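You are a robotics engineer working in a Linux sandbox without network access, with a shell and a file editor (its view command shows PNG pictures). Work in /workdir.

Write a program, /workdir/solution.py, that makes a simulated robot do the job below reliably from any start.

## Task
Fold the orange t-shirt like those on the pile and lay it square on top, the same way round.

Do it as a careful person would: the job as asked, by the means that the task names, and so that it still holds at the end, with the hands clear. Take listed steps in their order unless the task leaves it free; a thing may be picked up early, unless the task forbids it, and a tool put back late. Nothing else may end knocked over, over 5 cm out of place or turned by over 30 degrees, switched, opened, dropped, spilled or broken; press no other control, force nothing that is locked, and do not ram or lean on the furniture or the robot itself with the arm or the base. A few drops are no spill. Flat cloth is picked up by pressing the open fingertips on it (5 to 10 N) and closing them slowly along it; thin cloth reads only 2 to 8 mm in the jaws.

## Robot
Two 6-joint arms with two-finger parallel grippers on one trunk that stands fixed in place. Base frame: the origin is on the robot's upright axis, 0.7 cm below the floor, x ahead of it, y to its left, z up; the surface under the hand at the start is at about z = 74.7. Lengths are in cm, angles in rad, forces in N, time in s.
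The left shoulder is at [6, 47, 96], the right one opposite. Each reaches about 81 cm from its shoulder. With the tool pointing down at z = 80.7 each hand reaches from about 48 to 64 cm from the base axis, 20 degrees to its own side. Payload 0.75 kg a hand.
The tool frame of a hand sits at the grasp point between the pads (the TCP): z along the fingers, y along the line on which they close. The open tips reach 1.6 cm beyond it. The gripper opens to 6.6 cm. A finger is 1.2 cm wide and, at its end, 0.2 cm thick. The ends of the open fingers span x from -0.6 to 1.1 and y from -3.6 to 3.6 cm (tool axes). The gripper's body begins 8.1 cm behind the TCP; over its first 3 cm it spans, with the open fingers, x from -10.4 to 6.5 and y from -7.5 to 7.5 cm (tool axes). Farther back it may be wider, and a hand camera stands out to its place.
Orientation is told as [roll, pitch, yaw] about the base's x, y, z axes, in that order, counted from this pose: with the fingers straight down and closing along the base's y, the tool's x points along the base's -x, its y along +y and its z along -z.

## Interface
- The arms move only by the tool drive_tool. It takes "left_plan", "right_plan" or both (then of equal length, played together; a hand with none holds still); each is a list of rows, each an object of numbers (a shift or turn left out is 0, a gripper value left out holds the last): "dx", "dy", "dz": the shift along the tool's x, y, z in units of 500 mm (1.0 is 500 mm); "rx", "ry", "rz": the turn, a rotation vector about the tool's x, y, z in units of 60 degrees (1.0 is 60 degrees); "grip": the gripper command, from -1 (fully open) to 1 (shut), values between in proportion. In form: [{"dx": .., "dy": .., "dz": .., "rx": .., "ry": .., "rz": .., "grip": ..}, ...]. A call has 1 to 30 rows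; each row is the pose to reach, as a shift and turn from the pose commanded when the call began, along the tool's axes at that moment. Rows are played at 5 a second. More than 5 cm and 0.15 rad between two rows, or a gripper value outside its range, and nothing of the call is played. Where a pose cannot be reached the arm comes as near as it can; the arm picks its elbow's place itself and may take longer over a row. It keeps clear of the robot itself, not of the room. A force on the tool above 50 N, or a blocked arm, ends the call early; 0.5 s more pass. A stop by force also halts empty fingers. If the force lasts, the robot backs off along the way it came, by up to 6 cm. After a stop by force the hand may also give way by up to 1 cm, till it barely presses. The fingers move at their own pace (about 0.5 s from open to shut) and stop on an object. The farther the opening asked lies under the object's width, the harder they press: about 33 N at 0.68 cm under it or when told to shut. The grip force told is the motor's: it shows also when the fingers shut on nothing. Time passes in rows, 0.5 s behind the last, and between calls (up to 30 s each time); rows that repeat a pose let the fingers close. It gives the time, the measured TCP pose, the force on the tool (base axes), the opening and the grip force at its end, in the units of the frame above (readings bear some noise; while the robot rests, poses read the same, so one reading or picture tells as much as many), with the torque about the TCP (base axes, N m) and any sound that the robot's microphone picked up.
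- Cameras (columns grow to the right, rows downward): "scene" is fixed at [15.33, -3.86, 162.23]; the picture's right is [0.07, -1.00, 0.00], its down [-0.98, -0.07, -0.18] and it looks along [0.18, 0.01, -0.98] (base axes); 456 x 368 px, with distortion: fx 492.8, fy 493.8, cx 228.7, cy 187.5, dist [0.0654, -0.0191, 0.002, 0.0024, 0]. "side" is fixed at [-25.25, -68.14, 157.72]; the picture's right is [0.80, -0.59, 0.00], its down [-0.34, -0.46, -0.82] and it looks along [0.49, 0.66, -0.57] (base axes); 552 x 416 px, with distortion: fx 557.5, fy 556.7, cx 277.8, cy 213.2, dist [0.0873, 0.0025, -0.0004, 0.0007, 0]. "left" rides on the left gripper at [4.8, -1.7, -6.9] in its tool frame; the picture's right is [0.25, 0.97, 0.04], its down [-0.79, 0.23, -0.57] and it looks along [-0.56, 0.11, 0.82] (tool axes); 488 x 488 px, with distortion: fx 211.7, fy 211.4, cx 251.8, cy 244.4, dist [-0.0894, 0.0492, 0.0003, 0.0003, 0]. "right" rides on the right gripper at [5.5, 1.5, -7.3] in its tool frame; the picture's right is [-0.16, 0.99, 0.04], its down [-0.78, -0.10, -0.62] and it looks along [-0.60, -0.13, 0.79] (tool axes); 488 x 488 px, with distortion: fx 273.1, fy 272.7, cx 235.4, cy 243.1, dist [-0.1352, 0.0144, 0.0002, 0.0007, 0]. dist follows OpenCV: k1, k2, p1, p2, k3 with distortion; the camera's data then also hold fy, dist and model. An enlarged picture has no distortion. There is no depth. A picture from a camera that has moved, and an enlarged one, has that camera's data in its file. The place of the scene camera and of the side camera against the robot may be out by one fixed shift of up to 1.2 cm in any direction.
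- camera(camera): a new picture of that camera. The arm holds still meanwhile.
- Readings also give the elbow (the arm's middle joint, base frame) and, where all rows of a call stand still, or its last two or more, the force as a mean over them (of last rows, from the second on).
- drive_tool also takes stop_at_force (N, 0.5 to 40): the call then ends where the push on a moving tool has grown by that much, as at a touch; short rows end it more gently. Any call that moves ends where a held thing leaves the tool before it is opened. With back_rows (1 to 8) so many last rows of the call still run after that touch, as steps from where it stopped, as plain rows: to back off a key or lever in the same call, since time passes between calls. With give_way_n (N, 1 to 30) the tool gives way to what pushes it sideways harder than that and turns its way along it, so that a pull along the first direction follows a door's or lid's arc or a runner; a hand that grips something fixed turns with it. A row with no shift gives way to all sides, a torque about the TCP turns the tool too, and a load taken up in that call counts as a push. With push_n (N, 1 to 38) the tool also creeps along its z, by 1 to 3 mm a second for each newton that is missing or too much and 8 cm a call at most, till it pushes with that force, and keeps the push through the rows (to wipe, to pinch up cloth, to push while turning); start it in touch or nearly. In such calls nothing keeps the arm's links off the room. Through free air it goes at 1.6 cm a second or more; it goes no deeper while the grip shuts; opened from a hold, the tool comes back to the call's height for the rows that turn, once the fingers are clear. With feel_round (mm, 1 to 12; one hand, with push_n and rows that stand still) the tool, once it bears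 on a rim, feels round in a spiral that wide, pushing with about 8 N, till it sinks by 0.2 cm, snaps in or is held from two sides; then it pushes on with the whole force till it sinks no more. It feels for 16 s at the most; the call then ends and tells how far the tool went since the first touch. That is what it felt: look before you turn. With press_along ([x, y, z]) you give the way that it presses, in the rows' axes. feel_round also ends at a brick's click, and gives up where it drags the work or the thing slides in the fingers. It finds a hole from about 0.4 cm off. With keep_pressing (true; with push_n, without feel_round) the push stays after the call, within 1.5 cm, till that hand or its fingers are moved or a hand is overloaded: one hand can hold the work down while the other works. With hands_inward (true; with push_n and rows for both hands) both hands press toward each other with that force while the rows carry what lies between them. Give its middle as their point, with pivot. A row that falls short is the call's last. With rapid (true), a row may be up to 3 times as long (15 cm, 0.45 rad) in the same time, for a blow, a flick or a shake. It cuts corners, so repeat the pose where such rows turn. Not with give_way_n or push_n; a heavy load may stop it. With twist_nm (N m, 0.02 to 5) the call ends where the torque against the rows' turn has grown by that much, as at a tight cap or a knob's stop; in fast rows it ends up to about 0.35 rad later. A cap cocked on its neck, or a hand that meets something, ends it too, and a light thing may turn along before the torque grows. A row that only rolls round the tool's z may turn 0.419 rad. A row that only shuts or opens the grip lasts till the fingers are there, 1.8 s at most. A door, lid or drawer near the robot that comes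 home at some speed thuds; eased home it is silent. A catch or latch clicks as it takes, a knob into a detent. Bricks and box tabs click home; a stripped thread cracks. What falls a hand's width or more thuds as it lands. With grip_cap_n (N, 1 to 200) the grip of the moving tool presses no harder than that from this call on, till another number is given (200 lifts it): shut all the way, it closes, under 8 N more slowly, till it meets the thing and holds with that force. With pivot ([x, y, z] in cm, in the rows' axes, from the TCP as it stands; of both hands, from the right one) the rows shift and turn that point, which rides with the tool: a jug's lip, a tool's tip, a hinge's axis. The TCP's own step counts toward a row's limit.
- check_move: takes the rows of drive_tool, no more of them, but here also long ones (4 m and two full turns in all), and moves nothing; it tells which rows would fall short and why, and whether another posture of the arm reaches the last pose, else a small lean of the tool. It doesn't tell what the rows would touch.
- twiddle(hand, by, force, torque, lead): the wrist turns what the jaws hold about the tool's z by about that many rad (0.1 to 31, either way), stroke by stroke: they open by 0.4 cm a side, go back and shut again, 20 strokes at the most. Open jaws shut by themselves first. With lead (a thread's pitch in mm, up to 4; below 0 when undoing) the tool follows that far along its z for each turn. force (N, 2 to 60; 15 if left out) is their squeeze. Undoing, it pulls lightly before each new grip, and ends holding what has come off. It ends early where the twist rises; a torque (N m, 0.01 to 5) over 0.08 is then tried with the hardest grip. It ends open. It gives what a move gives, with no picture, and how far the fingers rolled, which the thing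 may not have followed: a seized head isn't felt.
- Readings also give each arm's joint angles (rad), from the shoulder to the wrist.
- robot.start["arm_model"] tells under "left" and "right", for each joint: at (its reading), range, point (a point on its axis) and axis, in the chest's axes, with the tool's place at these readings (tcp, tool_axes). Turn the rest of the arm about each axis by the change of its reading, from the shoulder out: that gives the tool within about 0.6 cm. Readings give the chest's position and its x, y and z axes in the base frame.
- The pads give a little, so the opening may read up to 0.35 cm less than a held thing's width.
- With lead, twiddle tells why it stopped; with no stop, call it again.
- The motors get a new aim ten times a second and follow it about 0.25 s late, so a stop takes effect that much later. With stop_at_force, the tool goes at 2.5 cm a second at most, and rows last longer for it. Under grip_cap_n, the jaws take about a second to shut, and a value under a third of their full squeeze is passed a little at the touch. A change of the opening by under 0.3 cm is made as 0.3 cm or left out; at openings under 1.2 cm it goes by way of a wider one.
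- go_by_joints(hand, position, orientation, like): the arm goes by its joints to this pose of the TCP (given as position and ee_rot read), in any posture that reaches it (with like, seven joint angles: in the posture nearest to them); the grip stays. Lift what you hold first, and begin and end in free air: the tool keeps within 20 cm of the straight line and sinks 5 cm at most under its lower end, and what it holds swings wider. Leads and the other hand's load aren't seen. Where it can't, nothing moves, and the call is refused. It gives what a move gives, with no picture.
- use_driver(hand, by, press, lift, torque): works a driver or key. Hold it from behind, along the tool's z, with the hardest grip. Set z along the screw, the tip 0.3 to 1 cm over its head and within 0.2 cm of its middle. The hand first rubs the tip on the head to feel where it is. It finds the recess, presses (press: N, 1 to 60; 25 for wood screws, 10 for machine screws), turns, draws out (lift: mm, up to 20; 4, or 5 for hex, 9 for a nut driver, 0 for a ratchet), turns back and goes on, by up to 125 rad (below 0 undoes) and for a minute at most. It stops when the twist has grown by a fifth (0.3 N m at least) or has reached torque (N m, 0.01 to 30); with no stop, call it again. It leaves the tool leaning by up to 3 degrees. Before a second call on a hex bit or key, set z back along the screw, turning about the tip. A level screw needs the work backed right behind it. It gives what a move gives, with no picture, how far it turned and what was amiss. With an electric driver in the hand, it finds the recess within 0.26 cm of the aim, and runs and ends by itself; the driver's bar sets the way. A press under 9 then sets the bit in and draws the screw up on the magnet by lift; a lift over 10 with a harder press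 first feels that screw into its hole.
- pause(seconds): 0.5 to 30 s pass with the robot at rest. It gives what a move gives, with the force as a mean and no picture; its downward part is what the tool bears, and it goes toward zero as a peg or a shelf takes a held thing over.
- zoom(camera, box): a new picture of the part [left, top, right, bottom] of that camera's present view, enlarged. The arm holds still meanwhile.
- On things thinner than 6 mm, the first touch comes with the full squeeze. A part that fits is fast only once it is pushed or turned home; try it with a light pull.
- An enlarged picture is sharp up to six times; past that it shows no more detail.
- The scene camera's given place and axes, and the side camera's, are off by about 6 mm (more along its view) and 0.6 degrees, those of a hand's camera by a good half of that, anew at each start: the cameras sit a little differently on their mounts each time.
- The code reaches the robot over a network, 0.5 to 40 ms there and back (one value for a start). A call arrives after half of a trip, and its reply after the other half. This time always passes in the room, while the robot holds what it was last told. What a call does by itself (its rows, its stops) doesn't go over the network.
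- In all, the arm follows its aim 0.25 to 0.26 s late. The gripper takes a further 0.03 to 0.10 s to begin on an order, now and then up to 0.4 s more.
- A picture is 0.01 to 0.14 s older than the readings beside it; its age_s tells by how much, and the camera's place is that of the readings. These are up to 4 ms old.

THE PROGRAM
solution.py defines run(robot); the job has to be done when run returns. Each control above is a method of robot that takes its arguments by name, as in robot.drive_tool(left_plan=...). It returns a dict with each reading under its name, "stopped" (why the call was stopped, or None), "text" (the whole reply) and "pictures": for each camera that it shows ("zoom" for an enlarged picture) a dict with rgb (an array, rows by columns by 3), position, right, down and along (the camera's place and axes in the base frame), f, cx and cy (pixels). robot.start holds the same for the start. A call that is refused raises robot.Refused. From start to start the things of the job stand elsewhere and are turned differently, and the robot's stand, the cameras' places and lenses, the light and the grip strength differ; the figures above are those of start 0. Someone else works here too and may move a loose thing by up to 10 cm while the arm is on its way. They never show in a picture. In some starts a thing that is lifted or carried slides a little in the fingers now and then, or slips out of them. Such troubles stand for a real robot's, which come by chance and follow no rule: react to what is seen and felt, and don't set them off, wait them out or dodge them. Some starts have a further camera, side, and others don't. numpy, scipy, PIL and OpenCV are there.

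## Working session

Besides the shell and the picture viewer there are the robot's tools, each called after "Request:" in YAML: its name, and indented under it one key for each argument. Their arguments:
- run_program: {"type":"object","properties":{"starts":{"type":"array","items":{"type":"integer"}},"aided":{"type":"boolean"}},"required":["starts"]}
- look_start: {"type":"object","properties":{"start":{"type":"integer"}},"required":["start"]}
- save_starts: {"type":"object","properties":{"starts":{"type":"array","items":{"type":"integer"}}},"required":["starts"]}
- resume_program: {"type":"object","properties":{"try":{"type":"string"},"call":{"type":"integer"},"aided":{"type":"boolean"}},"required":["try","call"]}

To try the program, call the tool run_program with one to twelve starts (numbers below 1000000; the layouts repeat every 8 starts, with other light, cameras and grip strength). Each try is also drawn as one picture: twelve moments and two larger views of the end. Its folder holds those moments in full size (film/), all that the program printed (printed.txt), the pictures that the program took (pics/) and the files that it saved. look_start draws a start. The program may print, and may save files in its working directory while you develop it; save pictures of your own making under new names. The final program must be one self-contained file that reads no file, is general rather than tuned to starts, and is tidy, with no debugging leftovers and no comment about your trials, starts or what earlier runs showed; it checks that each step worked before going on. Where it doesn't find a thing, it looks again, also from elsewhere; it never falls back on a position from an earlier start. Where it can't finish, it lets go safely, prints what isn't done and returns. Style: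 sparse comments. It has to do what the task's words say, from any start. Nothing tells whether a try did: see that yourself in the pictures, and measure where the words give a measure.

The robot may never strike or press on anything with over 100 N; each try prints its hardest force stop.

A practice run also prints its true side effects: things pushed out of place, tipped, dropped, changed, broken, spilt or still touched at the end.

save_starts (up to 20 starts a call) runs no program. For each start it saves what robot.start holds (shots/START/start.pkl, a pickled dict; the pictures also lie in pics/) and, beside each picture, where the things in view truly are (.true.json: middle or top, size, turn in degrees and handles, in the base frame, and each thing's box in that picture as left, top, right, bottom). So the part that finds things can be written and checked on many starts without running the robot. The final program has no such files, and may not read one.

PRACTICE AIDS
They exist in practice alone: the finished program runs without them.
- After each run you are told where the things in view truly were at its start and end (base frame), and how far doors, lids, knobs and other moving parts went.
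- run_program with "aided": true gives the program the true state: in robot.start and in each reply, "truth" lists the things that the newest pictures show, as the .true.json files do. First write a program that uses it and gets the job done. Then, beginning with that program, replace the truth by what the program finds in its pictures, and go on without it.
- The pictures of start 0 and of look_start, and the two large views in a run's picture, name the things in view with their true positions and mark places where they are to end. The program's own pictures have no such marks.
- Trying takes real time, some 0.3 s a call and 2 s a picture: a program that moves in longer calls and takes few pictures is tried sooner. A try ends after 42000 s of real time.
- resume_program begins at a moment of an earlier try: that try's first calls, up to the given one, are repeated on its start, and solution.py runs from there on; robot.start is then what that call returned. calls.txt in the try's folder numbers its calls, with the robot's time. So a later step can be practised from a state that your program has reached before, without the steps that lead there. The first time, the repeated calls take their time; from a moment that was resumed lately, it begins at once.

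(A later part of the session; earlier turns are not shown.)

```bash
cd /workdir/dev; cat shirt.py job.py
```

```text
# Half of the flat shirt: along (from the neck towards the collar's side) and across.
NAPE, NECK, SHOULDER, CUFF, UNDERCUFF, ARMPIT, HEM, HEM_MIDDLE = HALF = np.array(
    [[-1.5, 0], [0, 5.3], [-4.8, 14.7], [-14, 26.3], [-21, 21], [-19.8, 17], [-46.6, 16.5], [-46.6, 0]])
ROOM = np.array([[0, 27], [-22, 27], [-22, 17], HEM])


class Pose:
    """Where the shirt lies: its neck, and the heading from the hem to the neck."""

    def __init__(self, x, y, angle):
        self.origin, self.angle, self.axes = np.array([x, y]), wrap(angle), frame(angle)

    def world(self, points):
        return self.origin + np.asarray(points) @ self.axes

    def local(self, points):
        return (np.asarray(points) - self.origin) @ self.axes.T

    def shifted(self, ahead, aside=0, spin=0):
        return Pose(*self.world([ahead, aside]), self.angle + spin)


def along(corners, side=1):
    """Points one centimetre apart on a run of the half outline, each with its outward normal."""
    rows = []
    for a, b in zip(corners, corners[1:]):
        count = max(1, int(round(distance(a, b))))
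        rows += [[a + (b - a) * (i + .5) / count, unit(b - a)[::-1] * [1, -1]] for i in range(count)]
    return np.array(rows) * [1, side]


def misfit(sight, pose, marks):
    """Distance of each mark from the outline, the more where the outline faces another way."""
    points, normals = pose.world(marks[:, 0]), marks[:, 1] @ pose.axes
    facing = (sample(sight.depth, points - normals) - sample(sight.depth, points + normals)) / 2
    return np.hypot(sample(sight.depth, points), 2 * (1 - facing))


def refine(sight, pose, marks):
    x = [*pose.origin, pose.angle]
    for noise in (2, .8):
        x = least_squares(lambda x: sample(sight.depth, Pose(*x).world(marks[:, 0])), x, loss='cauchy', f_scale=noise,
                          x_scale=[1, 1, .04], diff_step=1e-3, max_nfev=30).x
    return Pose(*x)


class Side:
    """One side of the shirt, from its hem corner to its cuff; sign is that of its across values."""

    def __init__(self, pose, sign, cuff, hem, sleeve):
        self.pose, self.sign, self.cuff, self.hem, self.sleeve = pose, sign, cuff, hem, sleeve


def find_sides(sight):
    """Stretches of the outline that run straight from a corner to an armpit and on round a sleeve."""
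    ring = ndimage.gaussian_filter1d(outline(sight.mask), 2, axis=0, mode='wrap')
    sides = []
    for tip in sight.tips():
        for way in (1, -1):
            run = np.roll(ring, -np.argmin(distance(ring, tip)), 0)[::way]
            lengths = np.cumsum(distance(run, np.roll(run, 1, 0)))
            run = np.column_stack([np.interp(np.arange(0, 60, .5), lengths, values) for values in run.T])
            seam = run[10:36]
            axis = np.linalg.svd(seam - seam.mean(0))[2][0]
            axes = frame(heading(axis * np.sign(axis @ (seam[-1] - seam[0]))))
            sign = -np.sign(np.sum(sample(sight.depth, seam + axes[1]) - sample(sight.depth, seam - axes[1])))
            corner = seam.mean(0) + axes[0] * ((tip - seam.mean(0)) @ axes[0])
            pose = Pose(*(corner - HEM * [1, sign] @ axes), heading(axes[0]))
            a, c = (pose.local(run) * [1, sign]).T
            top = 44 + np.argmax((c + .25 * a)[44:105])
            armpit = np.argmax(c[42:74] - c[32:64] > 3) + 32
            straight = np.ptp(c[10:36]) < 1.5 and -5 < c[0] - HEM[1] < 2.5
            sleeve = c[armpit + 10] - c[armpit] > 3 and top - armpit < 44 and 21 < c[top] < 33 and -28 < a[top] < -7
            if straight and sleeve and all(distance(run[top], s.cuff) > 4 or s.sign != sign for s in sides):
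                sides.append(Side(pose, sign, run[top], tip, run[top + 10]))
    return sides


class Body:
    """A shirt whose hem and side seams lie flat; lists hold its left and its right part, seen from the hem."""

    def __init__(self, sight, pose, marks):
        self.pose = pose
        ring = outline(sight.mask)
        a, c = pose.local(ring).T
        self.hems = [ring[np.argmax(s * c - a - 99 * (a > -36))] for s in (1, -1)]
        self.cuffs = [ring[np.argmax(s * c + .25 * a - 99 * (a < -28))] for s in (1, -1)]
        self.spans = abs(pose.local(self.cuffs)[:, 1])
        shoulders = np.concatenate([along([NECK, SHOULDER], s) for s in (1, -1)])
        self.lacking = -sample(sight.depth, pose.world(shoulders[:, 0])).reshape(2, -1).mean(1)
        tops = sight.ends_at(pose, np.outer((1, -1), (4, 5, 6, 12, 13, 14)).ravel(), -24)[:, 0].reshape(2, 2, 3).mean(2)
        self.slopes = tops[:, 0] - tops[:, 1]
        self.surplus = area(sight.mask & ~morph(polygon(pose.world([*ROOM, *ROOM[::-1] * [1, -1]])), cv2.MORPH_DILATE, 2))
        self.fit = np.mean(misfit(sight, pose, marks) < 1.8) - self.surplus / 200


def find_body(sight):
    """The flat body between two corners that lie a hem's width apart, or None."""
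    marks = np.concatenate([along([ARMPIT - [6, 0], HEM, HEM_MIDDLE], s) for s in (1, -1)])
    bodies = []
    for left, right in permutations(sight.tips(), 2):
        if 26 < distance(left, right) < 39:
            angle = heading(left - right) - np.pi / 2
            bodies.append(Body(sight, refine(sight, Pose(*(left + right) / 2 - HEM[0] * frame(angle)[0], angle), marks), marks))
    return max((body for body in bodies if body.fit > .55), key=lambda body: body.fit, default=None)
STATIONS = ((34, 21, 119, -.035), (37.5, 20, 120, .15), (41, 19, 120, .34))
PILE_STATIONS = ((44, 44, 120, .3), (36, 46, 119, 0))
SEARCH_STATIONS = ((54, 36, 118, .45), (48, 13, 116, .4))
FOLDED = Block((0, 0), 0, 21.5, 19.5, 5.6)
THIN = .1
BITE = 3.9
import os, re; VAR = int(np.random.default_rng().integers(1000)); log('VAR', VAR, os.getcwd())  #D


class Failed(Exception):
    """The job cannot be finished."""


class Setback(Exception):
    """A step did not work; the shirt has to be looked at anew."""


class Missed(Setback):
    """A pinch caught nothing; the shirt still lies as it did."""


def expect(condition, trouble, kind=Setback):
    if not condition:
        raise kind(trouble)


class Bench:
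    """Looking at the table, and the ways in which the hands handle cloth on it."""

    def __init__(self, robot):
        self.robot, self.rig = robot, Rig(robot)
        self.hands = self.left, self.right = self.rig.hands
        self.pile, self.covered, self.misses = None, False, []
        self.count = 0; self.truth = {}  #D

    def tiles(self, camera):
        rows, columns = self.robot.start['pictures'][camera]['rgb'].shape[:2]
        w, h = columns // 2 + 6, rows // 2 + 6
        boxes = [[u, v, u + w, v + h] for v in ((0, rows - h) if camera == 'scene' else (0,)) for u in (0, columns - w)]
        replies = [self.robot.zoom(camera=camera, box=box) for box in boxes]
        self.truth.update({(t['name'], round(t['top_z']) if 'folded' in t['name'] else 0): t for r in replies for t in r.get('truth') or []})  #D
        return [reply['pictures']['zoom'] for reply in replies]

    def park(self, hands):
        routes = {}
        for hand in hands:
            raised, home = at(hand.pos, max(hand.pos[2], 100)), np.array([30, 45 * hand.side, 112])
            routes[hand] = [(raised, None), ((raised + home) / 2, upright(hand.outward(raised))), (home, DOWN, OPEN)]
        if not self.rig.move(routes):
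            for hand in hands:
                hand.pos, hand.rot = routes[hand][-1][:2]
        for hand in hands:
            self.rig.settle(hand)

    def shoot(self, further):
        self.truth = {}  #D
        self.park(self.hands)
        views = [View(self.tiles('scene'))]
        for station in STATIONS + further:
            x, y, z, tilt = station
            hands = [self.right] if station in PILE_STATIONS else self.hands
            self.rig.move({h: [((x, y * h.side, z), upright(0, tilt))] for h in hands}, rest=1)
            views += [View(self.tiles(h.name), (h.seen_pos, h.seen_rot)) for h in hands]
        return views

    def survey(self):
        """Line the cameras up, find the table by sight and touch, and find the pile."""
        self.known = views = self.shoot(PILE_STATIONS)
        z, links = register(views, [], 74.7, 2)
        self.table = find_table(views, np.concatenate([pairs[:, 0] for _, _, pairs in links]))
        self.top = polygon(self.table)
        for view in views:
            view.classify(z, self.top)
        self.z = self.touch(views, z)
        log('table z %.2f stereo %.2f' % (self.z, z), self.table.round(0).tolist())  #D
        self.rig.floor = self.z - .6
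        links = register(views, [], self.z, .1, rough=False)[1]
        log('links', [sum(len(p) for a, b, p in links if v in (a, b)) for v in views])  #D
        sight = self.interpret(views, 'survey')
        self.home = self.pile.pose
        return sight

    def touch(self, views, z):
        room = ndimage.distance_transform_edt(self.top & ~np.any([v.cloth for v in views], 0)) / SCALE
        hand = self.left
        spot = GRID.reshape(-1, 2)[np.argmax(np.minimum(room, 10) - .3 * abs(distance(GRID, hand.shoulder[:2]) - 46) - 9 * (GRID[..., 0] < 32))]
        self.rig.move({hand: [(at(spot, z + 20), DOWN), (at(spot, z + TIP + 4), DOWN)]})
        for _ in range(4):
            self.rig.move({hand: [(at(spot, z + TIP - 5), DOWN)]}, step=.5, stop_at_force=6)
            height = hand.seen_pos[2]
            self.rig.move({hand: [(hand.pos - .4 * UP, DOWN)]})
            if hand.seen_pos[2] > height - .25:
                self.rig.move({hand: [(at(spot, z + 20), DOWN)]})
                return height - TIP
        raise Failed('the table was not felt')

    def look(self, tag, further=()):
        views = self.shoot(further)
        for view, known in zip(views, self.known):
            view.error = known.error
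        register(views[len(self.known):], self.known, self.z, .01)
        return self.interpret(views, tag)

    def glance(self, tag):
        """A look with the fixed camera alone, while the hands stay where they are."""
        view = View(self.tiles('scene'))
        view.error = self.known[0].error
        view.classify(self.z, self.top)
        sight = Sight([view], self.z, self.top, self.pile)
        self.dump(sight, tag)  #D
        return sight

    def interpret(self, views, tag):
        for view in views:
            view.classify(self.z, self.top)
        pile = follow_block(views, self.z, self.pile) if self.covered else find_block(views, self.z, FOLDED, self.pile and self.pile.centre)
        if pile and (not self.pile or self.pile.guessed or distance(pile.centre, self.pile.centre) > 1.5 or len(views) >= len(self.known)):
            self.pile = pile
            log('pile', pile.centre, round(np.degrees(pile.angle)), np.array([pile.length, pile.width, pile.height]))  #D
        sight = Sight(views, self.z, self.top, self.pile)
        missing = 'pile' if not self.pile or self.pile.guessed else 'shirt' if sight.area < 100 and not self.covered else None
        if self.pile: self.dump(sight, tag)  #D
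        if missing and len(views) <= len(self.known):
            return self.look(tag, PILE_STATIONS + SEARCH_STATIONS)
        expect(not missing, f'the {missing} was not found', Failed)
        return sight

    def dump(self, sight, tag):  #D
        self.count += 1; V = sight.views  #D
        self.tee = self.truth.get(('orange t-shirt', 0)); t = self.tee or {}  #D
        log('LOOK', self.count, tag, 'area %.0f' % sight.area, t.get('own_corners'), t.get('neck'), t.get('lies_open'), 'real %.0f' % (time.time() - T0))  #D
        slabs = sorted((t for t in self.truth.values() if 'folded' in t['name']), key=lambda t: -t['top_z']); log(' slabs', [t['centre'][:2] for t in slabs])  #D
        if self.covered and slabs and t: P = Pose(*slabs[0]['centre'][:2], self.pile.angle); log(' true', P.local(np.array(t['corners'])[:, :2]).round(1).tolist(), 'pile', P.local(np.array(slabs[0]['corners'])[:, :2]).round(1).tolist(), 'neck', P.local(t['neck'][:2]), 'thick %.1f' % (t['top_z'] - slabs[0]['top_z']))  #D
        pack = [([{k: (cv2.imencode('.jpg', v, [cv2.IMWRITE_JPEG_QUALITY, 96])[1] if k == 'rgb' else v) for k, v in tile.items()} for tile in v.tiles], v.tool, v.error) for v in V]  #D
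        pickle.dump(dict(views=pack, z=self.z, table=self.table, pile=self.pile.__dict__, truth=list(self.truth.values()), mask=np.packbits(sight.mask)), open('look%02d_%s.pkl' % (self.count, tag), 'wb'))  #D
        W = [v.seen * (1 / (1 + (distance(GRID, v.origin[:2]) / (v.origin[2] - self.z) * 3) ** 2)) ** 4 * (v.rgb.max(2) > 40) for v in V]  #D
        im = (sum(v.rgb * w[..., None] for v, w in zip(V, W)) / np.maximum(sum(W), 1e-12)[..., None]).clip(0, 255).astype('u1')  #D
        cv2.imwrite('look%02d_%s.jpg' % (self.count, tag), im[..., ::-1])  #D

    def snap(self, tag, camera, point, size):  #D
        r_ = self.robot.camera(camera=camera); c = r_['pictures'][camera]; d = np.asarray(point) - c['position']; w = d @ c['along']  #D
        u, v, r = c['cx'] + c['f'] * (d @ c['right']) / w, c['cy'] + c['f'] * (d @ c['down']) / w, min(c['f'] * size / 2 / abs(w), 180)  #D
        u, v = np.clip(u, r, c['rgb'].shape[1] - r), np.clip(v, r, c['rgb'].shape[0] - r)  #D
        im = self.robot.zoom(camera=camera, box=[int(u - r), int(v - r), int(u + r), int(v + r)])['pictures']['zoom']['rgb']  #D
        t = next((t for t in r_.get('truth') or [] if 'own_corners' in t), None); t and log(' snap', tag, t['own_corners'], t['neck'], [h.gap for h in self.hands])  #D
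        self.count += 1; cv2.imwrite('snap%02d_%s.jpg' % (self.count, tag), (im if camera in ('scene', 'side') else im[::-1, ::-1])[..., ::-1])  #D

    def watch(self, hand, eye, target):  #D
        d = np.subtract(target, eye); far = distance(hand.pos, eye) > 1  #D
        if far: self.rig.move({hand: [(at(eye, 104), upright(heading(d), .3), OPEN), (eye, upright(heading(d), np.pi / 2 + np.arcsin(unit(d)[2]) - .1))]})  #D

    def peek(self, tag, always=False):  #D
        if always or tag in ('hung', 'lifted', 'above', 'half', 'lain'):  #D
            c = (self.left.fingertips + self.right.fingertips) / 2  #D
            self.snap(tag, 'side' if 'side' in self.robot.start['pictures'] else 'scene', at(c, (c[2] + self.z) / 2), 60 if tag in ('hung', 'taut') else 44)  #D

    def near_edge(self, *ys):
        return np.interp(ys, self.table[[0, 3], 1], self.table[[0, 3], 0]).max()

    @property
    def hem_line(self):
        return max(self.near_edge(-14, 14) + 1.5, 26.5)

    @property
    def pile_edge(self):
        return self.pile.corners()[:, 1].max()

    def carry(self, *stages, **options):
        """Move hands that hold cloth through stages, each of which has a pose for every hand."""
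        expect(self.rig.move({h: [stage[h] for stage in stages] for h in stages[0]}, **options), 'an arm could not follow')
        self.check_hold(stages[0])

    def check_hold(self, hands, kind=Setback):
        expect(all(THIN < h.gap < 2.5 for h in hands), 'a hand has no hold of the cloth', kind)

    def pinch_rot(self, hand, spot, way):
        return hand.pinching([at(spot, self.z), at(spot - 2.6 * way, self.z)], heading(way))

    def pinch(self, grips, gap=4.6, rots=None, tries=2):
        """grips: for each hand the spot where its fingers are to meet, and the way in which one of them sweeps there."""
        rots, sweeps, above = dict(rots or {}), {}, {}
        for hand, (spot, way) in grips.items():
            rot = rots.setdefault(hand, self.pinch_rot(hand, spot, way))
            log('pinch', hand.name, spot, round(np.degrees(heading(way))), None if rot is None else np.degrees(Rot.from_matrix(rot @ DOWN.T).as_euler('xyz')).round())  #D
            expect(rot is not None, 'the cloth is out of reach')
            sweeps[hand] = gap / 2 * at(rot[:2, 1] * (1 if rot[:2, 1] @ way > 0 else -1), -abs(rot[2, 1]))
            above[hand] = at(spot, self.z) - sweeps[hand] - (TIP + .9) * rot[:, 2]

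        # Coming from behind takes up the joints' friction before the sweep begins.
        behind = {h: above[h] - 2 * unit(at(sweeps[h], 0)) for h in grips}
        routes = {h: [(behind[h] + 14 * UP, rots[h], opening(gap)), (behind[h] + 3.3 * UP, rots[h])] for h in grips}
        self.misses += [spot for spot, _ in grips.values()]
        expect(self.rig.move(routes, rest=1), 'an arm could not get to the cloth')
        self.rig.steer({h: (above[h], rots[h]) for h in grips})
        self.press([{h: (h.pos + t * sweeps[h], h.rot, opening((1 - t) * gap)) for h in grips} for t in (0, 0, *np.linspace(0, 1, 7), 1)], 6)
        empty = {h: (spot + 1.6 * way, way) for h, (spot, way) in grips.items() if h.gap <= THIN}
        self.misses[-len(grips):] = [grips[h][0] for h in empty]
        if empty and tries > 1:
            self.let_go(empty)
            self.pinch(empty, gap, rots, tries - 1)
        self.check_hold(grips, Missed)

    def press(self, rows, force):
        before = {h: h.seen_pos - h.pos for h in rows[0]}
        if self.rig.play(rows, push_n=force):
            for hand in before:
                hand.pos = hand.pos + hand.rot[:, 2] * (.2 - (hand.lag + before[hand]) @ hand.rot[:, 2])
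                hand.adrift = True

    def stroke(self, hand, rows, force):
        """Set the fingertips down and keep them pressed through these rows."""
        pos, rot, grip = rows[0]
        expect(self.rig.move({hand: [(pos + 12 * UP, rot, grip), (pos + 3.5 * UP, rot)]}, rest=1), 'an arm could not get to the cloth')
        self.rig.steer({hand: (pos + .5 * UP, rot)})
        offset = hand.pos - pos - min(.3 * force, 1.2) * UP
        self.press([{hand: (pos + offset, hand.reaching(pos + offset, rot, .3), grip)} for pos, rot, grip in rows[:1] * 3 + rows[1:]], force)

    def lift_off(self, hands):
        self.rig.move({h: [(h.pos - at(h.lag, -3), None), (h.pos - at(h.lag, -12), None)] for h in hands}, step=2)

    def slide(self, hand, start, end, height, twist=0):
        """Slide folded cloth from one pose to another and twist it there, with the open fingertips pressed on its middle."""
        spin = wrap(end.angle - start.angle)
        farther = max(start, end, key=lambda p: distance(p.origin, hand.shoulder[:2]))
        yaw = hand.outward(farther.origin) - spin * (farther is end) - twist / 2
        first, last = ((at(p.origin, self.z + height + TIP), upright(a), OPEN) for p, a in ((start, yaw), (end, yaw + spin)))
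        rows = [first] + [row[hand] for row in between({hand: first}, {hand: last}, 1.8, .1)]
        if twist:
            rows += [(last[0], upright(yaw + spin + share * twist), OPEN) for share in (*np.linspace(0, 1.13, 11), 1.13, 1.05)]
        self.stroke(hand, rows, 3 if twist else 4)
        self.lift_off([hand])

    def let_go(self, hands, gap=4.5):
        self.rig.move({h: [(None, None, opening(gap)), (None, None), (h.pos + 10 * UP, None)] for h in hands})
```

```bash
cd /workdir/dev; cat fold.py stack.py main.py
```

```text
TAPER = 1


class Folder(Spreader):
    """Folding the open shirt: both sides in, then the hem up to the collar."""

    def fold_over(self, hands, creases, targets, heights, way, rots):
        """Carry the pinched edges over their creases to the targets, and wipe them flat there."""
        for share, rounds in ((1, 2), (.35, 1), (0, 1)):
            spots, levels = targets + share * (creases - targets), heights + share * (.85 * distance(creases, targets) + .3)
            self.rig.steer({h: h.touching(at(xy, self.z + level), rot) for h, xy, level, rot in zip(hands, spots, levels, rots)}, rounds, step=2)
            self.check_hold(hands)
            log('over', [(h.fingertips - at(xy, self.z)).round(1).tolist() for h, xy in zip(hands, spots)])  #D
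        self.peek('over')  #D
        wipes = [min(5, 1.4 * (73.5 - distance(xy, h.shoulder[:2]))) for h, xy in zip(hands, targets)]
        self.rig.move({h: [(h.pos + at(.3 * way, 0), rot, opening(2.5)), (h.pos + at(wipe * way, .6), rot)]
                       for h, rot, wipe in zip(hands, rots, wipes)}, step=.9)
        self.peek('wiped')  #D
        self.rig.move({h: [(h.pos + 10 * UP, rot)] for h, rot in zip(hands, rots)})

    @property
    def fold_line(self):
        return self.pile.width / 2 - .35

    def fold_sleeve(self, hand, sight, pose, height):
        """Fold a side in by its sleeve, taken as near to the shoulder as the hand can carry it over."""
        way, line = -hand.side * pose.axes[1], self.fold_line
        places = np.arange(-12.5, -19, -.5)
        edges = abs(sight.sides_at(pose, places)[:, self.hands.index(hand)])
        for place, edge in zip(places, edges):
            flap = min(edge - 3.2, 20.5) - line
            spot, crease, target = (pose.world([[place - .5 * i, hand.side * (line + (1 - i) * flap)]]) for i in range(3))
            if edge > edges.max() - 3 and distance(target[0], hand.shoulder[:2]) < 72:
                break
        log('sleeve', hand.side, pose.local(spot), line, target)  #D
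        self.pinch({hand: (spot[0], way)}, gap=5)
        self.fold_over([hand], crease, target, height, way, [upright(2 * pose.angle - hand.yaw, .5)])
        self.park([hand])

    def fold_corners(self, pose):
        """With the sleeves folded in, let the hem corners follow."""
        sight, line = self.look('half'), self.fold_line - TAPER
        edges = abs(sight.sides_at(pose, range(-19, -5)))
        log('half', edges.T[:, ::2].round(1).tolist(), line + TAPER)  #D
        expect(abs(np.median(edges, 0) - self.fold_line).max() < 2.2, 'a sleeve is not folded in')
        ring, hem = pose.local(outline(sight.mask)), sight.ends_at(pose, (7, -7), -35)[:, 1]
        for hand, end in zip(self.hands, hem):
            way = -hand.side * pose.axes[1]
            tip = ring[np.argmax(ring @ [-.8, hand.side])] * [1, hand.side]
            if tip[1] < line + 3:
                continue
            held = tip + [1.9, -2.8]
            spot, target = (pose.world([[a, hand.side * c]]) for a, c in (held, (end + 2.8, 2 * line - held[1])))
            log('corner', hand.side, pose.local(spot), pose.local(target))  #D
            self.pinch({hand: (spot[0], way)})
            self.fold_over([hand], (spot + target) / 2, target, 1.9, way, [turn(.45 * hand.side * at(pose.axes[0], 0)) @ upright(pose.angle)])
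            self.park([hand])

    def fold_hem(self, pose):
        sight = self.look('strip')
        places = np.arange(-43, -5)
        slope, offset = np.polyfit(places[9:] + 20, sight.sides_at(pose, places[9:]).mean(1), 1)
        pose = pose.shifted(-20, offset, .6 * slope)
        pose = pose.shifted(sight.ends_at(pose, np.arange(-7, 8), 0)[:, 0].reshape(3, 5).max(1)[::2].mean())
        edges = sight.sides_at(pose, places)
        widths = edges[:, 0] - edges[:, 1]
        span = max(widths[1:5].mean() - 5.6, 9.6)
        across = edges[1:5].mean() + span * APART
        hems = sight.ends_at(pose, across, -30)[:, 1]
        log('strip', pose.origin, np.degrees(pose.angle), 'widths', widths[::3], 'middles', edges.mean(1)[::3], 'hems', hems)  #D
        expect(abs(widths[-18:].mean() - self.pile.width) < 2.5 and widths.max() < self.pile.width + 3 and widths[2:].min() > 13,
               'the sides are not folded to width')
        held, way = np.column_stack([hems + 3.7, across]), pose.axes[0]
        held[:, 0] += np.maximum(0, self.near_edge(-6, 6) + 5.6 - pose.world(held)[:, 0])

        # The hands stand back to back; they lean, if the robot's front lets them, so that the outer fingers scrape up every layer.
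        lean = np.clip((pose.world(held)[:, 0].min() - 28.6) / 10, -.25, .12)
        rots = {h: upright(pose.angle + 1.45 * h.side, -.22) for h in self.hands}
        self.pinch({h: (spot, way) for h, spot in zip(self.hands, pose.world(held))}, 5.2,
                   {h: turn(-lean * at(pose.axes[1], 0)) @ rot for h, rot in rots.items()})
        self.peek('hem')  #D
        held[:, 1] += APART
        ends = np.column_stack([-1 - held[:, 0] + hems.mean(), held[:, 1] - across.mean() + edges[-18:].mean()])

        # The hands reach the collar only once the strip has been drawn nearer by its raised hem.
        def raised(shift):
            return {h: h.touching(at(spot, self.z + 22), rots[h]) for h, spot in zip(self.hands, pose.world(held + [shift, 0]))}
        self.carry(raised(8), step=2.5)
        self.rig.steer(raised(-2), step=2)
        self.peek('drawn')  #D
        drawn = np.mean([p[0] - pose.local(h.fingertips[:2])[0] for h, p in zip(self.hands, held)]) + 10.2
        n0 = self.tee.get('neck', 0) if self.tee else 0; s = self.glance('drawn'); log('drawn', drawn, 'true', self.tee and distance(n0, self.tee['neck']), 'seen', s.ends_at(pose, np.arange(-7, 8), -22)[:, 0], [h.fingertips[2] - self.z for h in self.hands])  #D
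        pose = pose.shifted(-drawn)
        self.fold_over(self.hands, pose.world((held + ends) / 2), pose.world(ends), (3.4, 3.4), way, rots.values())
        return pose
PILE_GYRATION = 7.7
HOLD = 6.5
PRINT_DEPTH = 17
PUSH_TILTS = (*np.arange(.4, .9, .02), *np.arange(.38, .08, -.02))


class Stacker(Folder):
    """Bringing the pile to where both hands reach it, laying the folded shirt on it and pushing it back."""

    def packet(self, sight, pose):
        """Pose of the folded shirt's middle, and its length."""
        pose = Pose(*middle(sight.mask), pose.angle)
        places = np.arange(-7, 8)
        for _ in range(2):
            sides, ends = sight.sides_at(pose, places), sight.ends_at(pose, places, 0)
            skew = (np.polyfit(places, sides.mean(1), 1)[0] - np.polyfit(places, ends[:, 1], 1)[0]) / 2
            pose = pose.shifted(0, sides.mean(), skew)
        length, widths = np.percentile(ends[:, 0], 80) - ends[:, 1].mean(), sides[:, 0] - sides[:, 1]
        log('packet', pose.origin, np.degrees(pose.angle), 'size %.1f %.1f' % (length, widths.mean()), 'fill %.2f' % (sight.area / length / widths.mean()), ends.T[:, ::2].round(1).tolist(), sides.T[:, ::2].round(1).tolist(), self.tee and (self.tee['corners'], self.tee['top_z'] - self.z))  #D
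        expect(abs(length - 1 - self.pile.length) < 3 and abs(widths.mean() - self.pile.width) < 3.5
               and .85 < sight.area / length / widths.mean() < 1.06, 'the shirt is not folded to size')
        return pose.shifted(ends[:, 1].mean() + length / 2), length

    def push_course(self, goal):
        """Poses of the pile on an arc towards the goal, and the pose, in the pile's frame, of the fingers that drive it so."""
        pile = self.pile
        shift = distance(goal.origin, pile.centre)
        spin = np.clip(wrap(goal.angle - pile.angle), -.09 * shift, .09 * shift)
        course, length = heading(goal.origin - pile.centre) - spin / 2, shift / np.sinc(spin / 2 / np.pi)
        way, across = frame(course - pile.angle)
        lines = np.outer(np.array([-2.9, 2.9]) - PILE_GYRATION ** 2 * spin / length, across)
        depths = (np.array([pile.length, pile.width]) / 2 + np.sign(way) * lines) / np.maximum(abs(way), 1e-6)
        contacts = lines - np.outer(depths.min(1), way)
        poses = [Pose(*pile.centre + t * length * np.sinc(t * spin / 2 / np.pi) * frame(course + t * spin / 2)[0], pile.angle + t * spin)
                 for t in np.linspace(0, 1, int(length / 1.5) + 2)]
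        return poses, Pose(*contacts.mean(0), heading(contacts[1] - contacts[0]) - np.pi / 2)

    def push_route(self, hand, poses, fingers):
        """Poses of the hand for as much of that course as it can reach."""
        route = []
        flip = abs(wrap(poses[len(poses) // 2].angle + fingers.angle - hand.outward(self.pile.centre))) > 1.9
        for pose, gap in [(poses[0], 2.8), *((pose, -1.6) for pose in poses)]:
            spot, yaw = at(pose.world(fingers.world([-gap, 0])), self.z + 1.4), pose.angle + fingers.angle
            rot = hand.first_to_reach([spot], (upright(yaw, tilt) @ turn(flip * np.pi * UP) for tilt in PUSH_TILTS))
            if rot is None:
                break
            route.append((spot - TIP * rot[:, 2], rot))
        return route

    def push_pile(self, goal, whole=False):
        """Push low against the pile's side with the open fingers, as far as one hand can; False if none can."""
        poses, fingers = self.push_course(goal)
        hand, route = max(((h, self.push_route(h, poses, fingers)) for h in self.hands), key=lambda choice: len(choice[1]))
        log('push', self.pile.centre, round(np.degrees(self.pile.angle)), 'to', goal.origin, round(np.degrees(goal.angle)), 'fingers', fingers.origin, round(np.degrees(fingers.angle)), len(poses), hand.name, len(route) - 1)  #D
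        if len(route) <= (len(poses) if whole else min(len(poses), 3)):
            return False
        (start, rot), *route = route
        self.rig.move({hand: [(at(start, self.z + 26), upright(hand.outward(start)), OPEN), (start + 13 * UP, rot), (start + 3 * UP, rot)]}, rest=1)
        self.rig.steer({hand: (start, rot)})
        self.rig.move({hand: [(pos + hand.lag * UP, rot) for pos, rot in route]})
        self.rig.steer({hand: route[-1]})
        back = hand.pos - hand.lag * [1, 1, 0] - at(3.5 * frame(poses[len(route) - 1].angle + fingers.angle)[0], -1)
        self.rig.move({hand: [(back, None), (back + 15 * UP, None)]})
        self.pile = self.pile.moved(poses[len(route) - 1])
        return True

    def slide_pile(self, goal):
        pile = self.pile
        beyond = Pose(*goal.origin + 2.5 * unit(goal.origin - pile.centre), goal.angle + .1 * wrap(goal.angle - pile.angle))
        self.slide(self.right, pile.pose, beyond, pile.height + 2 * self.covered)
        self.pile = pile.moved(goal)

    def make_room(self, sight):
        """Slide the pile aside if it stands where the shirt is to be spread."""
        for _ in range(3):
            if self.pile_edge < -28.5:
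                break
            self.slide_pile(Pose(max(self.pile.centre[0], self.near_edge(-30, -50) + 13), -43, 0))
            sight = self.look('room', PILE_STATIONS)
        return sight

    def pile_at(self, pose, within, angle):
        return distance(pose.origin, self.pile.centre) < within and abs(wrap(pose.angle - self.pile.angle)) < angle

    def return_pile(self):
        """Bring the pile back to where it stood; where no hand reaches all the way, the left passes it to the right."""
        for _ in range(6):
            if self.pile_at(self.home, 2.2, .3):
                break
            x, y = self.pile.centre
            pushed = self.covered and distance(self.home.origin, self.pile.centre) > 1.5 and (
                self.push_pile(self.home, whole=y > -18) or (y > -20 and self.push_pile(Pose(min(x, 40), -22.5, 0))))
            if not pushed:
                self.slide_pile(self.home)
            self.look('pushed', PILE_STATIONS)
        log('home', self.home.origin, np.degrees(self.home.angle))  #D
        return self.pile_at(self.home, 4.5, .45)

    def bring_together(self, pose):
        """Slide the folded shirt, its open end towards the robot, and the pile side by side."""
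        place = Pose(max(self.near_edge(3, 23) + 15, 41), 13.5, np.pi)
        stand = Pose(max(self.near_edge(-2, -32) + 12.5, 40), -12, 0)
        for _ in range(5):
            pose, length = self.packet(self.look('packet', PILE_STATIONS if self.pile.centre[1] < -20 else ()), pose)
            spin = wrap(place.angle - pose.angle)
            shirt_there, pile_there = distance(pose.origin, place.origin) < 2.5 and abs(spin) < .25, self.pile_at(stand, 2.5, .2)
            if shirt_there and pile_there:
                return pose, length
            if not shirt_there:
                twist = spin % (2 * np.pi) * (abs(spin) > 2)
                goal = Pose(*place.origin + unit(place.origin - pose.origin), pose.angle if twist else place.angle + .1 * spin)
                self.slide(self.left, pose, goal, 2.2, twist)
                pose = place
            if not pile_there:
                self.slide_pile(stand)
        raise Setback('the shirt and the pile could not be brought together')

    def holding(self, pose, ahead, height, lean=0):
        """Poses of both hands, back to back, on either side of a point that lies ahead of the pose."""
        return {h: h.touching(at(pose.world([ahead, h.side * self.span / 2]), self.z + height),
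                              turn(-lean * at(pose.axes[1], 0)) @ upright(pose.angle + 1.45 * h.side, -.2)) for h in self.hands}

    def drape(self, end, drop):
        """Hang the shirt before the pile's edge and draw it over, till the hands stand at the end pose."""
        top, front = self.pile.height, -self.pile.length / 2 - 2 - self.pile.pose.local(end.origin)[0]
        self.carry(self.holding(end, front, top + drop + 5), step=2.5)
        self.rig.steer(self.holding(end, front, top + drop - 4), step=2, rest=1)
        self.peek('above')  #D
        for ahead, height in ((-9, drop - 4), (-3, drop - 8), (0, 2.8)):
            self.check_hold(self.hands)
            self.rig.steer(self.holding(end, ahead, top + height), 1 + (ahead == 0), step=1.5)
        self.check_hold(self.hands)

    def lay_on_pile(self, pose):
        """The shirt hangs from its open end; drawn over the pile, it comes to lie face up."""
        pose, length = self.bring_together(pose)
        pile, drop, self.span = self.pile, length - HOLD, 11
        grip = pose.shifted(length / 2 - HOLD, 0, np.pi)
        self.pinch({h: (grip.world([0, h.side * self.span / 2]), grip.axes[0]) for h in self.hands}, HOLD,
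                   {h: rot for h, (_, rot) in self.holding(grip, 0, 0, .15).items()}, tries=1)
        tips = grip.local([h.fingertips[:2] for h in self.hands])
        log('tips', tips.round(1).tolist())  #D
        self.span += .7
        self.carry(*(self.holding(grip, ahead, height) for ahead, height in ((2, 7), (7, 15), (8, drop + 12))), step=2)
        self.peek('lifted')  #D
        end = pile.pose.shifted(length / 2 - HOLD - 1.1, tips[:, 1].mean())
        for tolerance in (.8, 1, 1.2, 1.6):
            self.drape(end, drop)
            self.peek('lain')  #D
            ahead, aside = self.misplacement(length)
            if max(abs(ahead) - .4, abs(aside)) < tolerance:
                break
            self.carry(*(self.holding(end, back, pile.height + height) for back, height in ((-4, drop - 6), (-10, drop + 4))), step=2)
            end = end.shifted(-ahead, -.15 * aside, np.clip(.07 * aside, -.25, .25))
            drop -= ahead
        else:
            raise Setback('the shirt does not come to lie square')
        self.covered = True
        wiped = self.holding(end, 9.5, pile.height + 2.2)
        self.rig.move({h: [(None, None, opening(3)), (pos + h.lag, rot)] for h, (pos, rot) in wiped.items()}, step=1)
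        self.peek('lain')  #D
        self.lift_off(self.hands)

    def top_of_pile(self, views):
        """How far cloth juts out over the pile's left, right, collar end and crease, at a few places each; and where the print lies."""
        pile, level = self.pile, self.z + self.pile.height + .8
        for view in views:
            view.classify(level, self.top)
        sight = Sight(views, level, polygon(pile.corners()))
        sides, ends = sight.sides_at(pile.pose, (-7, -4.5, 1, 6)), sight.ends_at(pile.pose, (-6, -2, 2, 6), 0)
        prints = [pile.pose.local(spot) for view in views for spot, _ in limes(view, level, 1.5)]
        over = np.concatenate([abs(sides.T) - pile.width / 2, abs(ends.T) - pile.length / 2])
        log('overhang', over.round(1).tolist(), 'lime', np.round(prints, 1).tolist())  #D
        return over, np.median(prints, 0) if prints else None

    def misplacement(self, length):
        """How far ahead and how far to the left the shirt's chest lies while the hands still hold it."""
        over, lime = self.top_of_pile(self.glance('lain').views)
        expect(lime is not None, 'the print does not show on top')
        return lime[0] - length / 2 + PRINT_DEPTH, (lime[1] + np.mean(over[0, :2] - over[1, :2])) / 2

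    def take_off_pile(self):
        hand, pile = self.right, self.pile
        rot = hand.reaching(at(pile.centre, self.z + pile.height + TIP), upright(hand.outward(pile.centre)))
        pos = at(pile.centre, self.z + pile.height + 2) - TIP * rot[:, 2]
        self.stroke(hand, [(pos, rot, opening(gap)) for gap in (*np.linspace(4, 0, 7), 0)], 3)
        self.peek('lifted')  #D
        self.carry({hand: (pos + 12 * UP, rot)}, step=2)
        self.peek('lifted')  #D
        self.carry({hand: (pos + 40 * UP, rot)})
        self.peek('lifted')  #D
class Job(Stacker):
    def __init__(self, robot):
        super().__init__(robot)
        self.lead = None
        self.hem_lays, self.fresh = 0, True

    def release(self):
        """Open both hands, after setting down what they still carry."""
        holder = next((h for h in self.hands if h.grip > .9 and h.gap > THIN and h.seen_pos[2] > self.z + 16), None)
        others = [h for h in self.hands if h is not holder]
        self.let_go(others, JAWS)
        self.park(others)
        if holder:
            spot = (42, 26) if holder is self.left else (40, 8)
            rot = upright(holder.outward(spot))
            self.rig.move({holder: [(at(holder.pos, self.z + 45), None), (at(spot, self.z + 45), rot), (at(spot, self.z + 9), rot)]})
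            self.let_go([holder], JAWS)
            self.park([holder])

    def insist(self, step, *arguments):
        """Repeat a step whose pinch came up empty."""
        for _ in range(2):
            try:
                return step(*arguments)
            except Missed:
                log('MISSED')  #D
                self.release()
        return step(*arguments)

    def lies_ready(self, sight, body):
        hem = body.pose.world(HEM_MIDDLE)
        collar_free = body.slopes.mean() - 2 * max(0, body.lacking.max() - 1) > 3.2 - self.hem_lays
        return (body.fit > .88 and body.spans.min() > 18.5 and collar_free and not sight.face_up
                and abs(body.pose.angle) < .15 and abs(hem[1]) < 3.5 and abs(body.pose.world([-17, 0])[1]) < 4
                and -3 < hem[0] - self.hem_line < 2.5)

    def unfold(self, sight, body):
        """Take the hem corners if they lie free, else the cuffs, else any tip."""
        sides = find_sides(sight) if sight.area > 650 else []
        ring = outline(sight.mask)
        hems = [body.hems] if body and body.fit > .85 and self.hem_lays < 3 else []
        cuffs = [body.cuffs] if body and body.spans.min() > 21 else []
        cuffs += [(s.cuff, ring[np.argmax(distance(ring, s.hem))]) for s in sides if distance(ring, s.hem).max() > 46]
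        log('SIDES', [(s.sign, round(np.degrees(s.pose.angle)), s.cuff.round().tolist(), s.hem.round().tolist(), False) for s in sides], 'up', sight.face_up)  #D

        def take(pairs):
            return any(distance(*tips) > 20 and self.take_tips(sight, sorted(tips, key=lambda tip: -tip[1])) for tips in pairs)
        lays, self.hem_lays = self.hem_lays, 0
        if take(hems):
            log('DO open_out')  #D
            wrong_face = sight.face_up and abs(body.pose.angle) < 1.2 and sight.area > 1350
            self.open_out(wrong_face)
            self.hem_lays = 1 if wrong_face else lays + 1
        elif take(cuffs):
            log('DO lay_taut')  #D
            self.lay_taut()
        else:
            log('DO loosen')  #D
            self.loosen(sight, sides)
        self.misses, self.fresh = [], True

    def advance(self, sight):
        """Take the shirt one step on; True once it lies on the pile."""
        body = find_body(sight) if sight.area > 750 else None
        if body: log('BODY', body.pose.world(HEM_MIDDLE), round(np.degrees(wrap(body.pose.angle))), 'fit %.2f surplus %d' % (body.fit, body.surplus), body.spans, body.lacking, body.slopes, sight.face_up)  #D
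        if not (body and self.fresh and self.lies_ready(sight, body)):
            self.unfold(sight, body)
            return False
        log('DO fold')  #D
        self.fresh = False
        for hand, height in zip(self.hands, (2, 2.5)):
            self.fold_sleeve(hand, sight, body.pose, height)
        self.insist(self.fold_corners, body.pose)
        self.insist(self.lay_on_pile, self.insist(self.fold_hem, body.pose))
        self.top_of_pile(self.look('top').views)
        return True

    def work(self, sight):
        for _ in range(30):
            try:
                if self.advance(self.make_room(sight)):
                    return expect(self.return_pile(), 'the pile is not back in its place', Failed)
            except (Setback, self.robot.Refused) as trouble:
                log('SETBACK', trouble)  #D
                self.release()
                self.covered, self.lead = False, None
            sight = self.look('open')
            if time.time() - T0 > LIMIT: raise Failed('out of time')  #D
        raise Failed('the shirt is not folded')


def run(robot):
    job = Job(robot)
    try:
        job.work(job.survey())
        log('DONE')  #D
    except (Failed, Setback, robot.Refused) as trouble:
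        job.release()
        print('Not done:', trouble)
        log('FAILED', trouble)  #D
    except Exception: import traceback; log(traceback.format_exc()); print(traceback.format_exc()[-150:])  #D
    pickle.dump(TRACK, open('track.pkl', 'wb')); log('real', time.time() - T0)  #D
LIMIT = 4200  #D
```

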